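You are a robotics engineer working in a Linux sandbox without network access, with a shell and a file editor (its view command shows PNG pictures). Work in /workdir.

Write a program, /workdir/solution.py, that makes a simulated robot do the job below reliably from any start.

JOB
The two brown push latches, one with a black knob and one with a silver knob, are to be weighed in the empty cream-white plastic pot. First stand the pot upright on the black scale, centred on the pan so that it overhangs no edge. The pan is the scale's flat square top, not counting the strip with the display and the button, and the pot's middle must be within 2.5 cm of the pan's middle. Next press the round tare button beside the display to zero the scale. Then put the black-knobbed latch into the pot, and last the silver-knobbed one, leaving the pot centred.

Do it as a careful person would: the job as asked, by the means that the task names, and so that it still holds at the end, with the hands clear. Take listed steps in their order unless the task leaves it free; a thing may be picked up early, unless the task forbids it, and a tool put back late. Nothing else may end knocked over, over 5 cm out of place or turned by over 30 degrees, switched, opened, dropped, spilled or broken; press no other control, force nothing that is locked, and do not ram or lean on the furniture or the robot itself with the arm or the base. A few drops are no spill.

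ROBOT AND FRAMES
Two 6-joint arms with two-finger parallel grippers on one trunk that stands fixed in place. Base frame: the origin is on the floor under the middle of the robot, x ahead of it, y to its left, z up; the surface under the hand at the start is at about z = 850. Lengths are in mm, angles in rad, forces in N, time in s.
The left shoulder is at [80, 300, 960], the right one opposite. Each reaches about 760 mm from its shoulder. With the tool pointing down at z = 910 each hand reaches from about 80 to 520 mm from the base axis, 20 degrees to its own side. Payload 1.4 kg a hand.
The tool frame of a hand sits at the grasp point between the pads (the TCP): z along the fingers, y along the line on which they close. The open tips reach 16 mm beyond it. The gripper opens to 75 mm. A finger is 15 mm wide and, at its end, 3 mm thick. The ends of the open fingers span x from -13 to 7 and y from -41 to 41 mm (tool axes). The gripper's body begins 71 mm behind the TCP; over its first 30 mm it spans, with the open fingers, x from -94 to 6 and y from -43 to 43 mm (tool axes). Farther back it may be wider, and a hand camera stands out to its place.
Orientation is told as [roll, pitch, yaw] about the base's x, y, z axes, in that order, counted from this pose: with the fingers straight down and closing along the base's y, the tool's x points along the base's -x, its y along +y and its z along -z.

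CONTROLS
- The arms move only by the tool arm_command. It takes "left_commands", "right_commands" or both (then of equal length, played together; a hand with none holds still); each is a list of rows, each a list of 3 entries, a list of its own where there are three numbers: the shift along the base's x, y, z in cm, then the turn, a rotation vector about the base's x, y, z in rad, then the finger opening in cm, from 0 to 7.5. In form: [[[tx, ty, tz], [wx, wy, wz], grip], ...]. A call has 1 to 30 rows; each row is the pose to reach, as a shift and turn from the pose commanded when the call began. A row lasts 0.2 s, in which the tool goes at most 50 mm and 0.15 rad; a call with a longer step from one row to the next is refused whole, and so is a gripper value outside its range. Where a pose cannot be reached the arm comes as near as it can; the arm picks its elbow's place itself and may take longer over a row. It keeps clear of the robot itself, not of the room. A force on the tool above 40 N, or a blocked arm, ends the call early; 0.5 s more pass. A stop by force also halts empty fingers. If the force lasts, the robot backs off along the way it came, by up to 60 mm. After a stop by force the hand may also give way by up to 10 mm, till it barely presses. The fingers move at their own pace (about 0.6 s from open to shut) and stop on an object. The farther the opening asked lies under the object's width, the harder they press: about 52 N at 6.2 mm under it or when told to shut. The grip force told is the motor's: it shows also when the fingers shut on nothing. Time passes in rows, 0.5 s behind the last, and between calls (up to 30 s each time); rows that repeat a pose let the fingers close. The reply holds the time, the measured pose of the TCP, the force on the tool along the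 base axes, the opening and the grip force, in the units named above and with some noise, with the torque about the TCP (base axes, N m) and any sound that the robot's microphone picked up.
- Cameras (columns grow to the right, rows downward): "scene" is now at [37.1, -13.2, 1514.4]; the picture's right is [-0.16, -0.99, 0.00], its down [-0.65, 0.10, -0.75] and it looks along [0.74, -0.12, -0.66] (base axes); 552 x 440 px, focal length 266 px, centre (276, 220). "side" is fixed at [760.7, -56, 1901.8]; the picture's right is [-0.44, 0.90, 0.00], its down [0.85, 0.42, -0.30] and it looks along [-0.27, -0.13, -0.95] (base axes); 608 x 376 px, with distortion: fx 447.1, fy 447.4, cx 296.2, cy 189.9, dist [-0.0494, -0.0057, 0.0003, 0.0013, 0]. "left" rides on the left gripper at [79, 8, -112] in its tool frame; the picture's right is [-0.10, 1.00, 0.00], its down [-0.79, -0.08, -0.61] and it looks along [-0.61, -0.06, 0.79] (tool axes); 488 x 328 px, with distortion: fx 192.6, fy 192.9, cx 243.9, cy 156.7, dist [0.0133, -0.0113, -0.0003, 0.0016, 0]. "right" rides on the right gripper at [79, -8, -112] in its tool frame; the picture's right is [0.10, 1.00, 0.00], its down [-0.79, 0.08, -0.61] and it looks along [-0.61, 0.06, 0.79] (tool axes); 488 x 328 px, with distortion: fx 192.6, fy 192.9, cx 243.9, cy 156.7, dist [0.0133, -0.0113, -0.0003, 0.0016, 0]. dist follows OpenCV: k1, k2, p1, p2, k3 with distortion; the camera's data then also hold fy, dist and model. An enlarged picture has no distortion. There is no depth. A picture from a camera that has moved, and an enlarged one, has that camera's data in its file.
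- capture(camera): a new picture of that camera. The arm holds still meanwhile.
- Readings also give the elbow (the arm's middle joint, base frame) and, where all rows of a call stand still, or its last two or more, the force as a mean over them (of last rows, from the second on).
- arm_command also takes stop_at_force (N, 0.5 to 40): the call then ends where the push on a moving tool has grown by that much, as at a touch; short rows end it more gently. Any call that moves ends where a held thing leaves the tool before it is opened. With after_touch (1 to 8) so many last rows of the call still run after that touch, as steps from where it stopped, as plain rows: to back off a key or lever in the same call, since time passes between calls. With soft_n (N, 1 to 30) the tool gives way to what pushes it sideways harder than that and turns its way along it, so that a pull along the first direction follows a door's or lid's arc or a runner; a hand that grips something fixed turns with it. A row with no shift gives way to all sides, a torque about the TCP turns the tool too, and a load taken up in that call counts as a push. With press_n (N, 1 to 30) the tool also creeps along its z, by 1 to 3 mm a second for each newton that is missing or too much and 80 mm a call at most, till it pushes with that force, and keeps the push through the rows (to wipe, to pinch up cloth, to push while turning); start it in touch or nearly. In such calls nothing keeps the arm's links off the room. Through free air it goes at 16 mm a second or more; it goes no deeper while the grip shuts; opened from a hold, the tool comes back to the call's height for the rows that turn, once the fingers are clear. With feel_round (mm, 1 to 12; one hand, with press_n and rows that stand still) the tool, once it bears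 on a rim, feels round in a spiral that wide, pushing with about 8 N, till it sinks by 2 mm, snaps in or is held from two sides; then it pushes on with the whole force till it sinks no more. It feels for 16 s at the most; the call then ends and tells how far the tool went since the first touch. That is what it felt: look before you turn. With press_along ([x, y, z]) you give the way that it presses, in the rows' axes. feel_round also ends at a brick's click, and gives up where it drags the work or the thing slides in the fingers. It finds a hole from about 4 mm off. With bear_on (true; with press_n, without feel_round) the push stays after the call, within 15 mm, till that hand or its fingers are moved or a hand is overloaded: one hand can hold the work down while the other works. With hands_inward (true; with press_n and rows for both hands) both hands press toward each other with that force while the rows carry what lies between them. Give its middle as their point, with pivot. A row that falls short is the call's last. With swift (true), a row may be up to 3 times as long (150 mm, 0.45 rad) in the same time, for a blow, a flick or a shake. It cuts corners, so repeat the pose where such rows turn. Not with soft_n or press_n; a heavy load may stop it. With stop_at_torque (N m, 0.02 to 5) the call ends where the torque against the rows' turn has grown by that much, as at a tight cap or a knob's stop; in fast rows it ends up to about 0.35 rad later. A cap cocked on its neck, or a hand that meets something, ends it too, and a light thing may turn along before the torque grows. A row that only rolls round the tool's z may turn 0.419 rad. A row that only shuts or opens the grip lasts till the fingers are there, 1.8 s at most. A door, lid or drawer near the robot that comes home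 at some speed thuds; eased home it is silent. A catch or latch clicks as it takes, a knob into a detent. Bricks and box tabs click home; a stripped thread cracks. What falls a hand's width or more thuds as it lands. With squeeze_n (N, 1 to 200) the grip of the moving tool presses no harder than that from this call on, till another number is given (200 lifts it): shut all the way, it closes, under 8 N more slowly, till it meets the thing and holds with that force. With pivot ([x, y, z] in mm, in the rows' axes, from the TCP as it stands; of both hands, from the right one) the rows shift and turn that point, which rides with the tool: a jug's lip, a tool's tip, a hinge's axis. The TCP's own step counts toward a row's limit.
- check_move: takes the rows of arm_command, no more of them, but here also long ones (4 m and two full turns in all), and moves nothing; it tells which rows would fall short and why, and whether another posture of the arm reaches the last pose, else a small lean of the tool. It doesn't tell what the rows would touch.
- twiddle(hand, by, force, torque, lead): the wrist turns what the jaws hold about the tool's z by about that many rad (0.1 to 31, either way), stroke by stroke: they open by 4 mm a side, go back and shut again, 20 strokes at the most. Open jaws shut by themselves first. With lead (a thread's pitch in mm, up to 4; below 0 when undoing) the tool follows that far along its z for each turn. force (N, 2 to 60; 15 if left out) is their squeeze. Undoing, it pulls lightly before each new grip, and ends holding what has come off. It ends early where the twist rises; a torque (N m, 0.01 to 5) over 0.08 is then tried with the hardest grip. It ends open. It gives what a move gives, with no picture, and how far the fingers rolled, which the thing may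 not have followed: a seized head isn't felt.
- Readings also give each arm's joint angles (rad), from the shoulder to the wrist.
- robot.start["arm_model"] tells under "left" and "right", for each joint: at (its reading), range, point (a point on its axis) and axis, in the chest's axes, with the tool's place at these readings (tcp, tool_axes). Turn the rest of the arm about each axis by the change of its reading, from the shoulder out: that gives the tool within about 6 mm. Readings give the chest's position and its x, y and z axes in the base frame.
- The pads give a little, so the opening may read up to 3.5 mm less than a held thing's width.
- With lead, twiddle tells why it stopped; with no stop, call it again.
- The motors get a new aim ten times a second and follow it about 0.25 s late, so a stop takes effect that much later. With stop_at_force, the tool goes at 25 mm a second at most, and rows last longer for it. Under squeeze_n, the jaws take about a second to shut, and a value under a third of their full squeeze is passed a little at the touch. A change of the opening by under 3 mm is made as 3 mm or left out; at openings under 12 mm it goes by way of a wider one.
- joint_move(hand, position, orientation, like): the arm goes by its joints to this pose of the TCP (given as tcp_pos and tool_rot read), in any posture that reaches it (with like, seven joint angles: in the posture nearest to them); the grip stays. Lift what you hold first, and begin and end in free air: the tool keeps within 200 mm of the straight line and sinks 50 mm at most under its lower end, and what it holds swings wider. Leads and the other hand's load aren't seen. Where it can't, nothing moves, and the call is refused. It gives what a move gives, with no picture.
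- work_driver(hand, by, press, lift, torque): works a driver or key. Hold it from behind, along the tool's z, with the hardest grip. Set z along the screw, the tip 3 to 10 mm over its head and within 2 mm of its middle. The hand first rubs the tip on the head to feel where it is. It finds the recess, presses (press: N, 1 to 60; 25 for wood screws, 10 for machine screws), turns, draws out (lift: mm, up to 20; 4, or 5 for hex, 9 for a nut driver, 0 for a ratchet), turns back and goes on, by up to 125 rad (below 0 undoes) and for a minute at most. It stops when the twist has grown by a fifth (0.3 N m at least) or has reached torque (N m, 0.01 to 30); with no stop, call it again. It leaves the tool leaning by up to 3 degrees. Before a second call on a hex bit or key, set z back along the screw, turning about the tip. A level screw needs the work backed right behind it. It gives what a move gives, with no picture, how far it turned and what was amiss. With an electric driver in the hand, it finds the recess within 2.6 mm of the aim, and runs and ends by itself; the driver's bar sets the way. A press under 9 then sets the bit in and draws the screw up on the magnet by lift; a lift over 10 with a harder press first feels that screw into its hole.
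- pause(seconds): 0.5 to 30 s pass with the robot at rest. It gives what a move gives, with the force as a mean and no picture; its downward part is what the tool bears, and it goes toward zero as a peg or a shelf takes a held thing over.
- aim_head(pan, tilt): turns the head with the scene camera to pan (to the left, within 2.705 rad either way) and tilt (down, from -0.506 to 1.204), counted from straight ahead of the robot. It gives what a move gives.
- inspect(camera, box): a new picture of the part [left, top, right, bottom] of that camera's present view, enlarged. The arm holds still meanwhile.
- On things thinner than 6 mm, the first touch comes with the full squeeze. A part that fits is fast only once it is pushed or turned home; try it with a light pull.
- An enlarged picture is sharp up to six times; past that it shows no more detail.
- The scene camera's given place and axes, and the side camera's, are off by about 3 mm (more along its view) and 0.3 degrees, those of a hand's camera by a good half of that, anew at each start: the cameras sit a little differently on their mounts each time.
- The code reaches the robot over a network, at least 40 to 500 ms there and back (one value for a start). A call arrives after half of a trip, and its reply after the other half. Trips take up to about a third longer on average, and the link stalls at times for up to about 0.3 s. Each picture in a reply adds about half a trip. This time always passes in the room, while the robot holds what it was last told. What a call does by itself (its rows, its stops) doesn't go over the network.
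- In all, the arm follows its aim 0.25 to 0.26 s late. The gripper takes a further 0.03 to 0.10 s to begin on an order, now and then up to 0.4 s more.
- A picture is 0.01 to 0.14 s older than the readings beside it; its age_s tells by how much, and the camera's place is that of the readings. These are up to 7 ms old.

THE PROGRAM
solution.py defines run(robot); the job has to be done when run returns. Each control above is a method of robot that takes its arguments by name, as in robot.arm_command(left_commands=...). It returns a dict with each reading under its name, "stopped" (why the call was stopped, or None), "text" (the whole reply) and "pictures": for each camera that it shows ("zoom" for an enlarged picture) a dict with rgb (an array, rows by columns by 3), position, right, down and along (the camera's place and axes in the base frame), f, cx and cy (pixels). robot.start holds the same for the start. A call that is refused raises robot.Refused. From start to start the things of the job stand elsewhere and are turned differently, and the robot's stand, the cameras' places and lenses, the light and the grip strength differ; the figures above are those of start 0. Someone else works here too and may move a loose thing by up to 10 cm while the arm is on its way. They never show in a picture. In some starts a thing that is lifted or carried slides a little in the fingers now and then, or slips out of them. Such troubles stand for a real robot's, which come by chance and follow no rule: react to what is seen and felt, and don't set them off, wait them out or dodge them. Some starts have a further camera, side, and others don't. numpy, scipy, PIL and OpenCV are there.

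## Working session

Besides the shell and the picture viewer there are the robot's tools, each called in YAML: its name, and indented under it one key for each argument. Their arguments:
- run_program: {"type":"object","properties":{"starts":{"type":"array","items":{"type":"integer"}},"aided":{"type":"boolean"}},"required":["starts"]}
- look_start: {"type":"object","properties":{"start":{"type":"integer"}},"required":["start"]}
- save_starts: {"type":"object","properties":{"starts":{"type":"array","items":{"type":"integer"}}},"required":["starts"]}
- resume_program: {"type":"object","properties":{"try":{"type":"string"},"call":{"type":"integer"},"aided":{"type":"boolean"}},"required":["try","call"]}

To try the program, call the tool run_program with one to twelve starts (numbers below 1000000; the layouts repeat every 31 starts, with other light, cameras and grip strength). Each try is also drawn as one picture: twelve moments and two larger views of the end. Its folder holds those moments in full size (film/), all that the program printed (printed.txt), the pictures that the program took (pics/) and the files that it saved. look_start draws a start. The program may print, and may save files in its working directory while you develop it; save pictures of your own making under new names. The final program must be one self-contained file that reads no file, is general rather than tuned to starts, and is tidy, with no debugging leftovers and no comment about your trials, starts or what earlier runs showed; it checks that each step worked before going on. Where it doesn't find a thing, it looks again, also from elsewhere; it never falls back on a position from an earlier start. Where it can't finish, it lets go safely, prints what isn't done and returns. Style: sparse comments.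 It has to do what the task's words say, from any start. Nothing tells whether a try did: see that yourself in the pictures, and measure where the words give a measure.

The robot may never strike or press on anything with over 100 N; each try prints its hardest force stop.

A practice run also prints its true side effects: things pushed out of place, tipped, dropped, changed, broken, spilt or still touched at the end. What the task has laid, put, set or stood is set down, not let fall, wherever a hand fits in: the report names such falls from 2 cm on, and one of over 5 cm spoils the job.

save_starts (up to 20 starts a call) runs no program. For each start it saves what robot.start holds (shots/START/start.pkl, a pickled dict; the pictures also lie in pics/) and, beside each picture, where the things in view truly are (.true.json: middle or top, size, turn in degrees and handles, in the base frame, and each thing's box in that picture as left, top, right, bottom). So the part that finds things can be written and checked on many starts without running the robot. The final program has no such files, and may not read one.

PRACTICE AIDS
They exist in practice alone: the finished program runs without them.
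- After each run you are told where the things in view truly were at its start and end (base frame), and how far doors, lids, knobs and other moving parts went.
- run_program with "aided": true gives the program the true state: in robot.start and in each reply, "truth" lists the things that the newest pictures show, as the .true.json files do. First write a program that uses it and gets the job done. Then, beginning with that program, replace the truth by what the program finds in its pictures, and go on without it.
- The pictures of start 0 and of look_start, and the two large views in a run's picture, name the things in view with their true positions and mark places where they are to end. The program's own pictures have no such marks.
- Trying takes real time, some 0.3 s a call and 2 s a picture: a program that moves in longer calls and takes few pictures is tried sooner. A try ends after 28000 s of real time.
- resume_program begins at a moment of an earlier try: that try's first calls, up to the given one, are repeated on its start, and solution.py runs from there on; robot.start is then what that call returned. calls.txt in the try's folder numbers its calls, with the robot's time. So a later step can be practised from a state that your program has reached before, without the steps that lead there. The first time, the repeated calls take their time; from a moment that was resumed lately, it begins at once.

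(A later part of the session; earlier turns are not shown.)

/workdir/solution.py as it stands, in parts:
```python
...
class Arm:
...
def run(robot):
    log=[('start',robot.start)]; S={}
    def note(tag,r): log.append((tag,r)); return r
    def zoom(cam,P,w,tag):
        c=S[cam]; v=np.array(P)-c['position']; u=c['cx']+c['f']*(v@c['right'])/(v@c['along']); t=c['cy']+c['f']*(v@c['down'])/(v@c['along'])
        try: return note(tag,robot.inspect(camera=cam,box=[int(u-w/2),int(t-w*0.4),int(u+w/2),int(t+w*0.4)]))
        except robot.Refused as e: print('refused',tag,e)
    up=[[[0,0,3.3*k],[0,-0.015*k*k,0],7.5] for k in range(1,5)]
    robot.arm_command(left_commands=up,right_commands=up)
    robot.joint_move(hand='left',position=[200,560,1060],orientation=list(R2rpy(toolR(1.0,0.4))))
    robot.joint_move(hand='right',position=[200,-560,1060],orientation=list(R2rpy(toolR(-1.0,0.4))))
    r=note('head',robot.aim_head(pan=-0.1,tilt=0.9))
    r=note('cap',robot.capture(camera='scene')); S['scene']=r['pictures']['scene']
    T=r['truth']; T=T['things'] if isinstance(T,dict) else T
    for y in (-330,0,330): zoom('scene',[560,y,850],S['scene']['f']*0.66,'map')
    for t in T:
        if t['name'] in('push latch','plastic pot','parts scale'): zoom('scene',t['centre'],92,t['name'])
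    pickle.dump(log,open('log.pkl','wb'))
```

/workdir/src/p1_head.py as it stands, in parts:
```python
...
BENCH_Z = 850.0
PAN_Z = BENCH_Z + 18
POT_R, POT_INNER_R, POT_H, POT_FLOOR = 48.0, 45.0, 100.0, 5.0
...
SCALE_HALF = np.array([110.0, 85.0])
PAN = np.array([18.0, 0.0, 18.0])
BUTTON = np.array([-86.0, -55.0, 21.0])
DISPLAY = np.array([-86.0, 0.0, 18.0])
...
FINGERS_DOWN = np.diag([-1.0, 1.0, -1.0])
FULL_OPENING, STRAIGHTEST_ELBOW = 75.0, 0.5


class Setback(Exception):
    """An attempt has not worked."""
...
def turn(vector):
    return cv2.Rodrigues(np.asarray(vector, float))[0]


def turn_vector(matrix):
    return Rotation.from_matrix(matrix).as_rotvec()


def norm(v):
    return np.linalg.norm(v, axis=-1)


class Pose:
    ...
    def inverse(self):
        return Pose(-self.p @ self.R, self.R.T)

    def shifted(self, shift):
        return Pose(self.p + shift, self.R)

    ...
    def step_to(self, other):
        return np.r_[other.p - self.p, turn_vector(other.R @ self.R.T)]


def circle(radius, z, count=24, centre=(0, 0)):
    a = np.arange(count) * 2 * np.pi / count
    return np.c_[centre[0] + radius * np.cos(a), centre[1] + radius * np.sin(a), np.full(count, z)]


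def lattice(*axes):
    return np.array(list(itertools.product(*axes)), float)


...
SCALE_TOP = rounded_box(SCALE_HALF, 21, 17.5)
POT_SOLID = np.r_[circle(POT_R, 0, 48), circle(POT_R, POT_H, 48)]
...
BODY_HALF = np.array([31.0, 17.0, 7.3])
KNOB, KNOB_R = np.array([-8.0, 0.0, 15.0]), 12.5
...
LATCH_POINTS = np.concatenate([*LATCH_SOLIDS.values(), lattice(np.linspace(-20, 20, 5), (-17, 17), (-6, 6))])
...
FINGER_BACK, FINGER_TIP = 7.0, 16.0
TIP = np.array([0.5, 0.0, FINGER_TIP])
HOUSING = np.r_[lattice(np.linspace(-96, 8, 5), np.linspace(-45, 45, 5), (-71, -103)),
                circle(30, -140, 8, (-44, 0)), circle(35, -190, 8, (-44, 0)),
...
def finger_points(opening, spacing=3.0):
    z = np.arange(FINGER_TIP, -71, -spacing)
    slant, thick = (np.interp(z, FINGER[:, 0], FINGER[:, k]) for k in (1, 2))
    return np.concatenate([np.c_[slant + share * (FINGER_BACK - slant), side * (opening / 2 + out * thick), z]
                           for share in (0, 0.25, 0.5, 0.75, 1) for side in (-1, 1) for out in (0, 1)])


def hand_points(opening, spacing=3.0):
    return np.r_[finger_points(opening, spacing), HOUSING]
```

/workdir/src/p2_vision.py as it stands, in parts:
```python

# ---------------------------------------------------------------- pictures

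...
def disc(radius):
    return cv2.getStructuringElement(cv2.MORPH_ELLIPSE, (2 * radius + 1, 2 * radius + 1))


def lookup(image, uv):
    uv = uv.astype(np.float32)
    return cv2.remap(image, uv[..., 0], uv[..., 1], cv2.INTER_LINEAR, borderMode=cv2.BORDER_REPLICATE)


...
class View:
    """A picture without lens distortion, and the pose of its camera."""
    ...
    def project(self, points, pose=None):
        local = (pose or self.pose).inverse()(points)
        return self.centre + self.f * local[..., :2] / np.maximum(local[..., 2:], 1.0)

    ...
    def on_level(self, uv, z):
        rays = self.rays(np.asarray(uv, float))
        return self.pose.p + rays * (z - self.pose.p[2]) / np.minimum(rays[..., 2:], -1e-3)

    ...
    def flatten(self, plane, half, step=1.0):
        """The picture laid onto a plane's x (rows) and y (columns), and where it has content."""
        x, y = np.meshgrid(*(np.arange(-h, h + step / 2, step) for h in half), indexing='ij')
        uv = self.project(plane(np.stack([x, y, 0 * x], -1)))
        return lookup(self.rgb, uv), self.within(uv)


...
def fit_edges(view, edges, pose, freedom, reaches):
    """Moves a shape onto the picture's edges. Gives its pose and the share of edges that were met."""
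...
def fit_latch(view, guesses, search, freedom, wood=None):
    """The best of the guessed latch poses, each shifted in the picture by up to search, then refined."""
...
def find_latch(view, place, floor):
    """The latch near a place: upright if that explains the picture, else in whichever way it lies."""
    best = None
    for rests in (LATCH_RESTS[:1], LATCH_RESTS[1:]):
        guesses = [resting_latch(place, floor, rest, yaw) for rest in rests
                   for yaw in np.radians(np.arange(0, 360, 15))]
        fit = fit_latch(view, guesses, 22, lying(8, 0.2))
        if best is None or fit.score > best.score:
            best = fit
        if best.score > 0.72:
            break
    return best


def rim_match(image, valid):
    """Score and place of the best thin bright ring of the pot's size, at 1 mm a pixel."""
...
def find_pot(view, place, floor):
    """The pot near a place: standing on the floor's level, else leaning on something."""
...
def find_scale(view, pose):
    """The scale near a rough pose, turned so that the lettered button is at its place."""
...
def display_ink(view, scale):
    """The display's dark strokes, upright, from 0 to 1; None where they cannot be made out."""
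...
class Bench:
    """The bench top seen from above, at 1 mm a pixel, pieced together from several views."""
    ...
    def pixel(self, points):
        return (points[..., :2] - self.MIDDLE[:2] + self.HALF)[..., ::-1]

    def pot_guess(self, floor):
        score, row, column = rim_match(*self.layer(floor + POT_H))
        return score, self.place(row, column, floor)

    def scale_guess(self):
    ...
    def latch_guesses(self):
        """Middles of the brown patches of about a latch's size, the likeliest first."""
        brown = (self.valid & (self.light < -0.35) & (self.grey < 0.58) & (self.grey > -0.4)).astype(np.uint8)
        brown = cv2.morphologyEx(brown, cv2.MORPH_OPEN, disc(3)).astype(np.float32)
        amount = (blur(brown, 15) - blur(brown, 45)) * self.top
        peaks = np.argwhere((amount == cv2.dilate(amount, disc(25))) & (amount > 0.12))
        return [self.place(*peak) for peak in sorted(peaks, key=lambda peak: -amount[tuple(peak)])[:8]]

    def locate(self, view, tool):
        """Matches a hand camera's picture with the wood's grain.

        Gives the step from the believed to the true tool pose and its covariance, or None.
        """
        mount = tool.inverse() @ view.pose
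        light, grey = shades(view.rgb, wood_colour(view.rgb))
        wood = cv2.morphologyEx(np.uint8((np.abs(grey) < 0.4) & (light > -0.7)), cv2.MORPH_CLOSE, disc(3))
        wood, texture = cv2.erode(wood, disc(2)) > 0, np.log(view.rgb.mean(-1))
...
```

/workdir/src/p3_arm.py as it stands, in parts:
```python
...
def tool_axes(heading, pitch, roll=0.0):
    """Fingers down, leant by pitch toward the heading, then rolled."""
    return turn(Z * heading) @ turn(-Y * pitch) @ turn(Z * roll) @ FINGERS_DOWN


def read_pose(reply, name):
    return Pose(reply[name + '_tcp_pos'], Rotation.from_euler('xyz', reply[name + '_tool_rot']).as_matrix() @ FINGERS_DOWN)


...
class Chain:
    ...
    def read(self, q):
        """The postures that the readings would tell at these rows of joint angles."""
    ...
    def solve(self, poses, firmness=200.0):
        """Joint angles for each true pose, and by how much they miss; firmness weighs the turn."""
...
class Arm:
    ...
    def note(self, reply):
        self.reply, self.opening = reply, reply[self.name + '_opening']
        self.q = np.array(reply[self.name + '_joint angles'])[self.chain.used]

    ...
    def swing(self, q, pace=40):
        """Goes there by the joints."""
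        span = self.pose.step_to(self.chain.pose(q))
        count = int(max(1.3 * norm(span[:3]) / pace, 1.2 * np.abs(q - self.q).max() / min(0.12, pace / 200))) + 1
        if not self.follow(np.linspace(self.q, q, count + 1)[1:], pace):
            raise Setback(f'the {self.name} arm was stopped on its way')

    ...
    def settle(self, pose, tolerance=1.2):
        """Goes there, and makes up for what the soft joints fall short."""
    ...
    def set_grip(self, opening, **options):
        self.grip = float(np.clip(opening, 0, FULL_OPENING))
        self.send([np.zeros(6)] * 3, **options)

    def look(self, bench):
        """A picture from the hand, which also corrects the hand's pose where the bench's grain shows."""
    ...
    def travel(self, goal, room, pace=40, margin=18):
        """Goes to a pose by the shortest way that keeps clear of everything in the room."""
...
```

```bash
cd /workdir; cat > src/p4_job.py <<'E'


# ---------------------------------------------------------------- planning

def box_gap(points, half):
    beyond = np.abs(points) - half
    return norm(np.maximum(beyond, 0)) + np.minimum(beyond.max(-1), 0)


class Room(namedtuple('Room', 'bench scale pot latches clutter')):
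    """What one survey has found. Latches are listed by the knob's colour."""

    def clearance(self, points, wary=True):
        """How far each point is from the nearest thing; wary also counts things of unknown height."""
        gaps = [points[..., 2] - BENCH_Z, box_gap(self.scale.inverse()(points) - 10 * Z, [*SCALE_HALF, 10])]
        gaps += [box_gap(latch.inverse()(points) - 7.5 * Z, [31, 17, 15]) for latch in self.latches.values()]
        if self.pot:
            local = self.pot.inverse()(points)
            gaps.append(box_gap(np.stack([norm(local[..., :2]), local[..., 2] - POT_H / 2], -1), [POT_R, POT_H / 2]))
        if wary:
            aside = lookup(self.clutter, self.bench.pixel(points.reshape(len(points), -1, 3)))
            gaps.append(np.maximum(aside.reshape(gaps[0].shape), points[..., 2] - BENCH_Z - CLUTTER_H))
        return np.min(gaps, 0)

    def without(self, name):
        return self._replace(pot=None if name == 'pot' else self.pot,
                             latches={key: pose for key, pose in self.latches.items() if key != name})

    def floor(self, place):
        return PAN_Z if box_gap(self.scale.inverse()(place)[:2], SCALE_HALF) < 0 else BENCH_Z

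    def pot_offset(self):
        """How far the pot is from the pan's middle; infinite if it does not stand on the pan."""
        standing = self.pot.R[2, 2] > 0.995 and self.pot.p[2] > PAN_Z - 6
        return norm((self.pot.p - self.scale(PAN))[:2]) if standing else np.inf

    def crowding(self, poses, points, margin=10):
        """The cost of holding these points of the hand at each pose."""
        points = np.array([pose(points) for pose in poses])
        high = points[..., 2] > BENCH_Z + 12
        known, wary = (np.where(high, self.clearance(points, wary), margin).min(1) for wary in (False, True))
        cost = 0.4 * np.maximum(margin - known, 0) + 0.15 * np.maximum(margin + 8 - wary, 0)
        return np.where(known > 2, cost, np.inf)


def pot_grip(pitch, side):
    """The tool's pose in the pot's frame, with the wall between the fingers."""
    R = tool_axes(0, pitch)
    lowest = (finger_points(0) @ R[2]).min()
    return Pose([-PAD @ R[0], side * (POT_R + POT_INNER_R) / 2, POT_H - POT_GRIP_DEPTH - lowest], R)


def best_heading(arm, room, pot, grip, lift, opening):
    """The cost and the tool pose for holding a pot at this pose, turned as suits the arm."""
    toward = np.arctan2(*(pot.p - arm.chain.points[0])[1::-1])
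    upright = Pose(pot.p, turn(np.cross(Z, pot.R[:, 2])))
    poses = [upright @ Pose(R=turn(Z * (toward + off))) @ grip for off in np.arange(-1.2, 1.21, 0.15)]
    cost = (arm.chain.strain(poses) + 0.5 * arm.chain.strain([pose.shifted(Z * lift) for pose in poses])
            + room.without('pot').crowding(poses, hand_points(opening, 9)))
    return cost.min(), poses[cost.argmin()]


def plan_pot_move(arms, room, goal):
    plans = []
    for arm, pitch, side in itertools.product(arms, np.radians(np.arange(5, 76, 10)), (1, -1)):
        grip = pot_grip(pitch, side)
        pick_cost, pick = best_heading(arm, room, room.pot, grip, 55, 50)
        if pick_cost < np.inf:
            cost = pick_cost + best_heading(arm, room, goal, grip, 45, 30)[0] + 3 * (pitch - 0.45) ** 2
            plans.append((cost, arm, pick))
    return min(plans, key=lambda plan: plan[0], default=(np.inf, None, None))


Grip = namedtuple('Grip', 'tool width risk')


def latch_grips(latch, floor):
    """Ways to take the latch as it lies."""
    holds = [(Y, x * X, 2 * BODY_HALF[1], floor, abs(x) / 40) for x in (-21, -10, 10, 21)]
    holds += [(Z, 19 * X, 2 * BODY_HALF[2], floor, 0.5), (Z, KNOB * (1, 1, 0.5), 30, floor, 0.8)]
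    if latch.R[2, 2] > 0.95:
        holds += [(axis, KNOB, 2 * KNOB_R, floor + 2 * BODY_HALF[2], 1.5) for axis in circle(1, 0, 12)[:6]]
    grips = []
    for (axis, centre, width, ground, risk), sign in itertools.product(holds, (1, -1)):
        across = sign * latch.R @ axis
        if abs(across[2]) > 0.55:
            continue
        down = across * across[2] - Z
        level = np.column_stack([np.cross(across, down) / norm(down), across, down / norm(down)])
        for pitch in np.radians([-25, -15, -5, 5, 15, 25, 35, 43, 50]):
            R = level @ turn(-Y * pitch)
            place = latch(centre) - R @ PAD
            lowest = place[2] + (hand_points(width + 10, 9) @ R[2]).min()
            rise = max(ground + TIP_CLEARANCE - lowest, -3)
            if rise < 7:
                grips.append(Grip(Pose(place + Z * rise, R), width, risk + max(rise, 0) / 5))
    return grips


def deepest(R, held, width, floor):
    """Where in the pot's frame the tool gets lowest with these axes, and the fall that is left."""
    latch, hand = held(LATCH_POINTS) @ R.T, hand_points(width + RELEASE_WIDENING) @ R.T
    hand = hand[hand[:, 2].argsort()]
    flat = np.float32(np.r_[latch, hand][:, :2])
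    fits, too_many = 0, len(hand)
    while too_many - fits > 1:
        count = (fits + too_many) // 2
        if cv2.minEnclosingCircle(flat[:len(latch) + count])[1] < POT_INNER_R - WALL_CLEARANCE:
            fits = count
        else:
            too_many = count
    z = max(POT_H + 2 - hand[fits, 2], floor - latch[:, 2].min())
    middle = cv2.minEnclosingCircle(flat[:len(latch) + np.searchsorted(hand[:, 2], POT_H + 2 - z)])[0]
    gap, centre = z + latch[:, 2].min() - floor, z + (R @ held.p)[2] - floor - BODY_HALF[2]
    return Pose([-middle[0], -middle[1], z], R), (gap + centre) / 2


def pot_approaches(arm, pot):
    """The hand's axes that reach into the pot, with their strain."""
    toward = np.arctan2(*(pot.p - arm.chain.points[0])[1::-1])
    approaches = []
    for pitch, roll in itertools.product(np.radians(np.arange(10, 81, 7)), (-0.9, -0.45, 0, 0.45, 0.9)):
        poses = [Pose(pot.p + Z * 70, tool_axes(toward + off, pitch, roll)) for off in (-0.4, -0.2, 0, 0.2, 0.4)]
        approaches.append(poses)
    poses = sum(approaches, [])
    cost = (arm.chain.strain(poses) + 0.3 * arm.chain.strain([pose.shifted(Z * 50) for pose in poses])).reshape(-1, 5)
    return [(row.min(), options[row.argmin()].R) for row, options in zip(cost, approaches) if row.min() < np.inf]


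def plan_release(approaches, held, width, floor):
    """The cost, the tool's pose from the pot's foot, and the fall of the gentlest release."""
    plans = []
    for strain, R in approaches:
        pose, fall = deepest(R, held, width, floor)
        plans.append((strain + fall / 4, pose, fall))
    return min(plans, key=lambda plan: plan[0], default=(np.inf, None, np.inf))


# ---------------------------------------------------------------- the job

class Job:
    def __init__(self, robot):
        self.robot = robot
        self.arms = [Arm(robot, 'left'), Arm(robot, 'right')]
        self.room, self.overview = None, None
        self.in_pot = []

    def park(self):
        for arm, side in zip(self.arms, (1, -1)):
            home = Pose([200, side * 560, 1060], tool_axes(side * 1.0, 0.4))
            if self.room is None:
                arm.go(Pose(arm.pose.p + 130 * Z, tool_axes(0, 0.3)), 30)
                arm.swing(arm.chain.solve([home], 60)[0][0])
            elif norm(arm.pose.p - home.p) > 60:
                arm.travel(home, self.room)

    def zoom(self, place, share):
        """An enlarged view of a place from the head; share is its width over its distance."""
        half = np.array([1, 0.8]) * max(self.overview.f * share, self.overview.size[0] / 6) / 2
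        centre = np.clip(self.overview.project(place), half, self.overview.size - half)
        box = np.r_[centre - half, centre + half].astype(int).tolist()
        return View(self.robot.inspect(camera='scene', box=box)['pictures']['zoom'])

    def survey(self):
        self.park()
        if self.overview is None:
            self.robot.aim_head(pan=-0.1, tilt=0.9)
            self.overview = View(self.robot.capture(camera='scene')['pictures']['scene'])
        bench = Bench([self.overview] + [self.zoom(np.array([550, y, BENCH_Z]), 0.68) for y in (330, -330, 0)])
        guess = bench.scale_guess()
        self.scale_view = self.zoom(guess.p + 20 * Z, 0.4)
        scale, met = find_scale(self.scale_view, guess)
        DBG('scale', self.scale_view, scale_edges, scale, met)
        if met < 0.35:
            raise Setback('the scale was not found')
        room = Room(bench, scale, None, {}, None)
        place = bench.pot_guess(PAN_Z)[1]
        if room.floor(place) == BENCH_Z:
            place = bench.pot_guess(BENCH_Z)[1]
        view = self.scale_view if norm(place - scale(PAN)) < 40 else self.zoom(place + 50 * Z, 0.3)
        pot, met = find_pot(view, place, room.floor(place))
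        DBG('pot', view, pot_edges, pot, met)
        if met < 0.55:
            raise Setback('the pot was not found')
        for place in bench.latch_guesses()[:2 - len(self.in_pot)]:
            view = self.zoom(place, 0.3)
            fit = find_latch(view, place, room.floor(place))
            DBG('latch', view, latch_edges, fit.pose, fit.score, fit.knob_light)
            room.latches['black' if fit.knob_light < -0.35 else 'silver'] = fit.pose
        self.room = room._replace(pot=pot, clutter=bench.clutter([scale(SCALE_TOP), pot(POT_SOLID)] + [
            latch(LATCH_POINTS) for latch in room.latches.values()]))

    def see_pot(self, arm, expected):
        view = arm.look(self.room.bench)
        score, row, column = rim_match(*view.flatten(expected @ Pose(POT_H * Z), (80, 80)))
        pose = expected @ Pose([row - 80, column - 80, 0])
        pose, met = fit_edges(view, pot_edges, pose, [5, 5, 4, 0.01, 0.01, 0], (5, 3, 2, 1.5))
        DBG('see_pot', view, pot_edges, pose, met, score, pose.p - expected.p)
        return pose

    def move_pot(self, goal):
        room = self.room
        cost, arm, pick = plan_pot_move(self.arms, room, goal)
        if cost == np.inf:
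            raise Setback('no hand reaches both the pot and the pan')
        grip = room.pot.inverse() @ pick
        DBG('pot plan', arm.name, cost, pick)
        arm.grip = 45
        arm.travel(pick.shifted(Z * 55), room)
        for _ in range(2):
            pot = self.see_pot(arm, room.pot)
            pick = pot @ grip
            arm.settle(pick.shifted(Z * 40))
        arm.go(pick)
        arm.settle(pick)
        arm.set_grip(0, squeeze_n=30)
        held = arm.pose.inverse() @ pot
        arm.load = held(POT_SOLID)
        arm.go(pick.shifted(Z * (PAN_Z + 14 - pot.p[2])))
        self.see_pot(arm, arm.pose @ held)
        place = best_heading(arm, room, goal, Pose(R=pot.R) @ held.inverse(), 45, 30)
        place = best_heading(arm, room, goal, Pose(R=turn(-Z * np.arctan2(*pick.R[:2, 1][::-1]) + Z * np.pi / 2)) @ Pose(R=pot.R) @ held.inverse(), 45, 30)[1]
        arm.travel(place.shifted(Z * 14), room.without('pot'), 20, 10)
        for _ in range(2):
            pot = self.see_pot(arm, arm.pose @ held)
            place = arm.pose.shifted(goal.p - pot.p)
            arm.settle(place.shifted(Z * 9))
        arm.go(place.shifted(-Z), 4)
        arm.set_grip(24)
        arm.load = np.zeros((0, 3))
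        arm.go(arm.pose.shifted(Z * 45))
        self.room = room._replace(pot=goal)

    def read_display(self):
        view = self.zoom(self.room.scale(DISPLAY), 0.2)
        DBG('display', view, display_ink(view, self.room.scale))

    def tare(self):
        room = self.room
        button = room.scale(BUTTON)
        plans = []
        for arm in self.arms:
            toward = np.arctan2(*(button - arm.chain.points[0])[1::-1])
            poses = [Pose(button, tool_axes(toward + off, pitch, roll)) @ Pose(-PRESSING_CORNER)
                     for off, pitch, roll in lattice((-0.4, 0, 0.4), np.radians(np.arange(10, 51, 5)), (0,))]
            cost = (arm.chain.strain(poses) + arm.chain.strain([pose.shifted(Z * 40) for pose in poses])
                    + room.crowding([pose.shifted(Z * 14) for pose in poses], hand_points(0, 9), 14))
            plans.append((cost.min(), arm, poses[cost.argmin()]))
        cost, arm, press = min(plans, key=lambda plan: plan[0])
        DBG('tare plan', arm.name, cost, press)
        arm.grip = 0
        arm.travel(press.shifted(Z * 45), room)
        for height in (20, 8):
            view = arm.look(room.bench)
            DBG('button', view, lambda v, p: circle(9, BUTTON[2], 16, BUTTON), room.scale)
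            arm.settle(press.shifted(Z * height))
        arm.go(press.shifted(-Z * 5), 3)
        arm.look(room.bench)
        self.read_display()
        arm.go(press.shifted(Z * 40))

    def put_in(self, colour, extra=0):
        room = self.room
        latch, floor = room.latches[colour], POT_FLOOR + 2 + 30 * len(self.in_pot)
        grips = latch_grips(latch, room.floor(latch.p))
        plans = []
        for arm in self.arms:
            poses = [grip.tool for grip in grips]
            costs = (arm.chain.strain(poses) + [grip.risk for grip in grips]
                     + room.without(colour).crowding(poses, hand_points(56, 9)))
            approaches = pot_approaches(arm, room.pot) if costs.min() < np.inf else []
            for k in costs.argsort()[:40]:
                if costs[k] < np.inf:
                    cost, _, fall = plan_release(approaches, grips[k].tool.inverse() @ latch, grips[k].width, floor)
                    plans.append((cost + costs[k], arm, grips[k], approaches, fall))
        cost, arm, grip, approaches, fall = min(plans, key=lambda plan: plan[0])
        held = grip.tool.inverse() @ latch
        DBG('latch plan', arm.name, cost, grip.tool, grip.width, fall, held)
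        arm.grip = 56
        arm.travel(grip.tool.shifted(Z * 60), room)
        for height in (35, 25):
            view = arm.look(room.bench)
            fit = fit_latch(view, [latch], 15, [5, 5, 3, 0.01, 0.01, 0.08])
            DBG('see_latch', view, latch_edges, fit.pose, fit.score, fit.pose.p - latch.p)
            pick = fit.pose @ held.inverse()
            arm.settle(pick.shifted(Z * height))
        arm.go(pick)
        arm.settle(pick)
        arm.set_grip(0, squeeze_n=40)
        arm.load = held(LATCH_POINTS)
        arm.go(pick.shifted(Z * 25))
        view = arm.look(room.bench)
        view.pose = arm.mount
        fit = fit_latch(view, [held], 10, [4, 2, 4, 0.03, 0.15, 0.03])
        DBG('held', view, latch_edges, fit.pose, fit.score, held.step_to(fit.pose))
        held = fit.pose
        _, release, fall = plan_release(approaches, held, grip.width, floor)
        lowest = release(np.r_[arm.load, finger_points(grip.width)])[:, 2].min()
        above = POT_H + 15 - lowest
        DBG('release plan', release, fall, above)
        arm.travel(release.shifted(room.pot.p + Z * above), room.without(colour), 25)
        for _ in range(2):
            pot = self.see_pot(arm, room.pot)
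            arm.settle(release.shifted(pot.p + Z * (above - 8)))
        arm.go(release.shifted(pot.p + Z * extra), 8)
        arm.settle(release.shifted(pot.p + Z * extra))
        view = arm.look(room.bench)
        DBG('deep', view, pot_edges, pot, (arm.pose @ held).p - pot.p, (arm.pose @ held)(LATCH_POINTS)[:, 2].min() - pot.p[2])
        arm.set_grip(grip.width + RELEASE_WIDENING)
        arm.load = np.zeros((0, 3))
        arm.go(release.shifted(pot.p + Z * above), 12)
        self.in_pot.append(colour)


def run(robot):
    job = Job(robot)
    job.survey()
    job.move_pot(Pose(job.room.scale(PAN)))
    job.survey()
    job.read_display()
    job.tare()
    job.survey()
    job.read_display()
    job.put_in('black')
    job.survey()
    job.read_display()
    job.put_in('silver', 45)
    job.survey()
    job.read_display()
E
cat > src/dbg.py <<'E'

import pickle, time, traceback
LOG = []
def _fmt(a):
    if isinstance(a, Pose):
        z = a.R[:, 2]
        if z[2] < -0.1:
            return '%s pitch %.0f head %.0f ydir %.0f/%.0f' % (np.round(a.p, 1), np.degrees(np.arccos(np.clip(-z[2], -1, 1))), np.degrees(np.arctan2(z[1], z[0])), np.degrees(np.arctan2(a.R[1, 1], a.R[0, 1])), np.degrees(np.arcsin(a.R[2, 1])))
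        return '%s rot%s' % (np.round(a.p, 1), np.degrees(turn_vector(a.R)).round())
    if isinstance(a, np.ndarray):
        return str(np.round(a, 2 if a.size == 6 else 1)) if a.size < 20 else 'arr'
    if isinstance(a, (float, np.floating)):
        return '%.2f' % a
    return str(a)
NOTES = []
def DBG(tag, *args):
    np.set_printoptions(suppress=True, linewidth=200)
    args = list(args)
    if args and isinstance(args[0], View):
        view = args.pop(0); im = np.uint8(np.clip(view.rgb - 6, 0, 255))[..., ::-1].copy()
        try:
            if args and callable(args[0]):
                edges = args.pop(0)
                for u in view.project(args[0](edges(view, args[0])[:, :3])):
                    cv2.circle(im, tuple(np.int32(np.clip(u, -999, 999) * 16)), 10, (0, 255, 0), -1, cv2.LINE_AA, 4)
            elif args and isinstance(args[0], np.ndarray) and args[0].ndim == 2:
                k = args[0]; im[:k.shape[0], :k.shape[1]] = np.uint8(k * 255)[..., None]
        except Exception: pass
        cv2.imwrite('d%03d_%s.jpg' % (len(LOG), tag.replace(' ', '_')), im)
    line = '%d %s %s' % (len(LOG), tag, ' '.join(map(_fmt, args)))
    NOTES.append(line)
    if tag.startswith('!'): print(line)
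class Logged:
    def __init__(s, r): s.r = r; s.start = r.start; s.Refused = r.Refused
    def __getattr__(s, name):
        def call(**kw):
            out = getattr(s.r, name)(**kw); LOG.append((name, kw, out))
            if name == 'arm_command':
                h = 'left' if 'left_commands' in kw else 'right'; rows = kw[h + '_commands']
                extra = [l for l in out['text'].split('\n') if not l.startswith(('left', 'right', 't:', 'chest', 'head'))]
                NOTES.append('   %d t%.0f %s n%d d%s g%.0f -> %s op %.1f gf %.0f F%s %s' % (len(LOG), out['t'], h[0], len(rows), np.round(np.array(rows[-1][0]) * 10, 1), rows[-1][2] * 10, out[h + '_tcp_pos'], out[h + '_opening'], out[h + '_grasp_force'], np.round(out[h + '_wrist_force']), ' | '.join(extra)[:300]))
                if out['stopped'] or 'sound' in out['text']: print(len(LOG), 'STOP' if out['stopped'] else '', ' | '.join(extra)[:200])
            return out
        return call
_locate = Bench.locate
def _loc(self, view, tool):
    f = _locate(self, view, tool)
    DBG('fix', tool, *(['none'] if f is None else [f[0][:3], np.degrees(f[0][3:]), 'sd', np.sqrt(np.diag(f[1]))[:3]]))
    return f
Bench.locate = _loc
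_run = run
def run(robot):
    t0 = time.process_time()
    try: _run(Logged(robot))
    except Exception: print(traceback.format_exc()[-900:])
    finally:
        print('calls', len(LOG), 'pics', sum(n in ('capture', 'inspect') for n, _, _ in LOG), 'cpu %.0f' % (time.process_time() - t0))
        open('notes.txt', 'w').write('\n'.join(NOTES) + '\n')
        pickle.dump((robot.start, LOG), open('log.pkl', 'wb'))
E
cat > build.py <<'E'
import sys,re,ast
parts=['p1_head','p2_vision','p3_arm','p4_job']
src=''.join(open(f'/workdir/src/{p}.py').read() for p in parts)
if 'final' in sys.argv:
    lines=src.split('\n'); drop=set()
    for n in ast.walk(ast.parse(src)):
        if isinstance(n,ast.Expr) and isinstance(n.value,ast.Call) and getattr(n.value.func,'id','')=='DBG': drop|=set(range(n.lineno-1,n.end_lineno))
    src='\n'.join(l for k,l in enumerate(lines) if k not in drop); assert 'DBG' not in src
else:
    for x in sys.argv[1:]: src+=open(x).read()
    src+=open('/workdir/src/dbg.py').read()
ast.parse(src); open('/workdir/solution.py','w').write(src); print(len(src.split('\n')),'lines')
E
python - <<'E'
s=open('/workdir/src/p1_head.py').read()
s=s.replace('''TIP = np.array([0.5, 0.0, FINGER_TIP])
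''','''PAD, PRESSING_CORNER = np.array([-2.0, 0.0, 9.0]), np.array([5.0, 0.0, FINGER_TIP])
''')
s=s.replace('''FULL_OPENING, STRAIGHTEST_ELBOW = 75.0, 0.5
''','''FULL_OPENING, STRAIGHTEST_ELBOW = 75.0, 0.5
POT_GRIP_DEPTH, TIP_CLEARANCE, WALL_CLEARANCE, RELEASE_WIDENING, CLUTTER_H = 22, 2.5, 4, 8, 55
''')
open('/workdir/src/p1_head.py','w').write(s)
s=open('/workdir/src/p2_vision.py').read()
s=s.replace('''    def locate(self''','''    def clutter(self, solids):
        """Distance from the dark things on the bench other than these."""
        dark = np.uint8((self.light < -0.3) & (self.grey > 0.5)) & cv2.erode(self.top, disc(8))
        for solid in solids:
            shadow = self.pixel(self.views[0].on_level(self.views[0].project(np.r_[solid, solid * (1, 1, 0) + BENCH_Z * Z]), BENCH_Z))
            cv2.fillConvexPoly(dark, cv2.convexHull(np.int32(shadow)), 0)
        return cv2.distanceTransform(1 - cv2.morphologyEx(dark, cv2.MORPH_OPEN, disc(6)), cv2.DIST_L2, 3)

    def locate(self''')
# upright latches are preferred
s=s.replace('''        if best is None or fit.score > best.score:
            best = fit
        if best.score > 0.72:
            break''','''        if best is None or fit.score > best.score:
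            best = fit
        if best.score > 0.45:
            break''')
open('/workdir/src/p2_vision.py','w').write(s)
E
python build.py
```

```text
1153 lines
```

run_program:
  starts: [4,16]

```text
start 4: the program ran to its end; ended at 251 s after 160 calls; force stops 0; side effects: none; picture: runs/007_start4/film.png
truly, at the start (base frame, mm): plastic pot middle [444.0, 200.0, 900.0], turned -68.0 degrees; parts scale pan top [547.0, 0.0, 868.0], turned -90.0 degrees; parts scale tare button middle [443.0, -55.0, 869.0], slid to -0.0 (shut 0.0, open 2.0); push latch middle [499.0, -170.0, 865.0], turned -175.0 degrees; push latch middle [547.0, -326.0, 865.0], turned 47.0 degrees; parts scale middle [529.0, 0.0, 859.0], turned -90.0 degrees; charging socket middle [699.0, -150.0, 875.0], turned 0.0 degrees
truly, at the end (base frame, mm): plastic pot middle [443.0, 203.0, 900.0], turned -68.0 degrees; parts scale pan top [547.0, 0.0, 868.0], turned -90.0 degrees; parts scale tare button middle [443.0, -55.0, 869.0], slid to -0.0 (shut 0.0, open 2.0); push latch middle [450.0, 194.0, 869.0], turned -164.0 degrees; push latch middle [426.0, 220.0, 885.0], turned -67.0 degrees
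truly, parts that move: parts scale tare button slides from 0 (shut) to 2 (open) mm: -0 at the start, -0 to 0.6 on the way, -0 at the end
calls 160 pics 58 cpu 28

start 16: the program ran to its end; ended at 229 s after 173 calls; force stops 0; side effects: none; picture: runs/007_start16/film.png
truly, at the start (base frame, mm): plastic pot middle [440.0, 200.0, 900.0], turned 22.0 degrees; parts scale pan top [538.0, -104.0, 868.0], turned -90.0 degrees; parts scale tare button middle [434.0, -159.0, 869.0], slid to -0.0 (shut 0.0, open 2.0); push latch middle [420.0, -272.0, 865.0], turned -52.0 degrees; push latch middle [615.0, -381.0, 865.0], turned 124.0 degrees; parts scale middle [520.0, -104.0, 859.0], turned -90.0 degrees; charging socket middle [690.0, -254.0, 875.0], turned 0.0 degrees
truly, at the end (base frame, mm): plastic pot middle [513.0, -114.0, 918.0], turned 9.0 degrees; parts scale pan top [538.0, -104.0, 868.0], turned -90.0 degrees; parts scale tare button middle [434.0, -159.0, 869.0], slid to -0.0 (shut 0.0, open 2.0); push latch middle [430.0, -250.0, 865.0], turned -52.0 degrees; push latch middle [516.0, -110.0, 887.0], turned 175.0 degrees; van curtain middle [530.0, 749.0, 851.0], its own corners [[367.0, 959.0, 851.0], [367.0, 555.0, 851.0], [685.0, 547.0, 851.0], [684.0, 949.0, 851.0]], 100% lying open
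truly, parts that move: parts scale tare button slides from 0 (shut) to 2 (open) mm: -0 at the start, -0 to 0.8 on the way, -0 at the end
calls 173 pics 54 cpu 29
```

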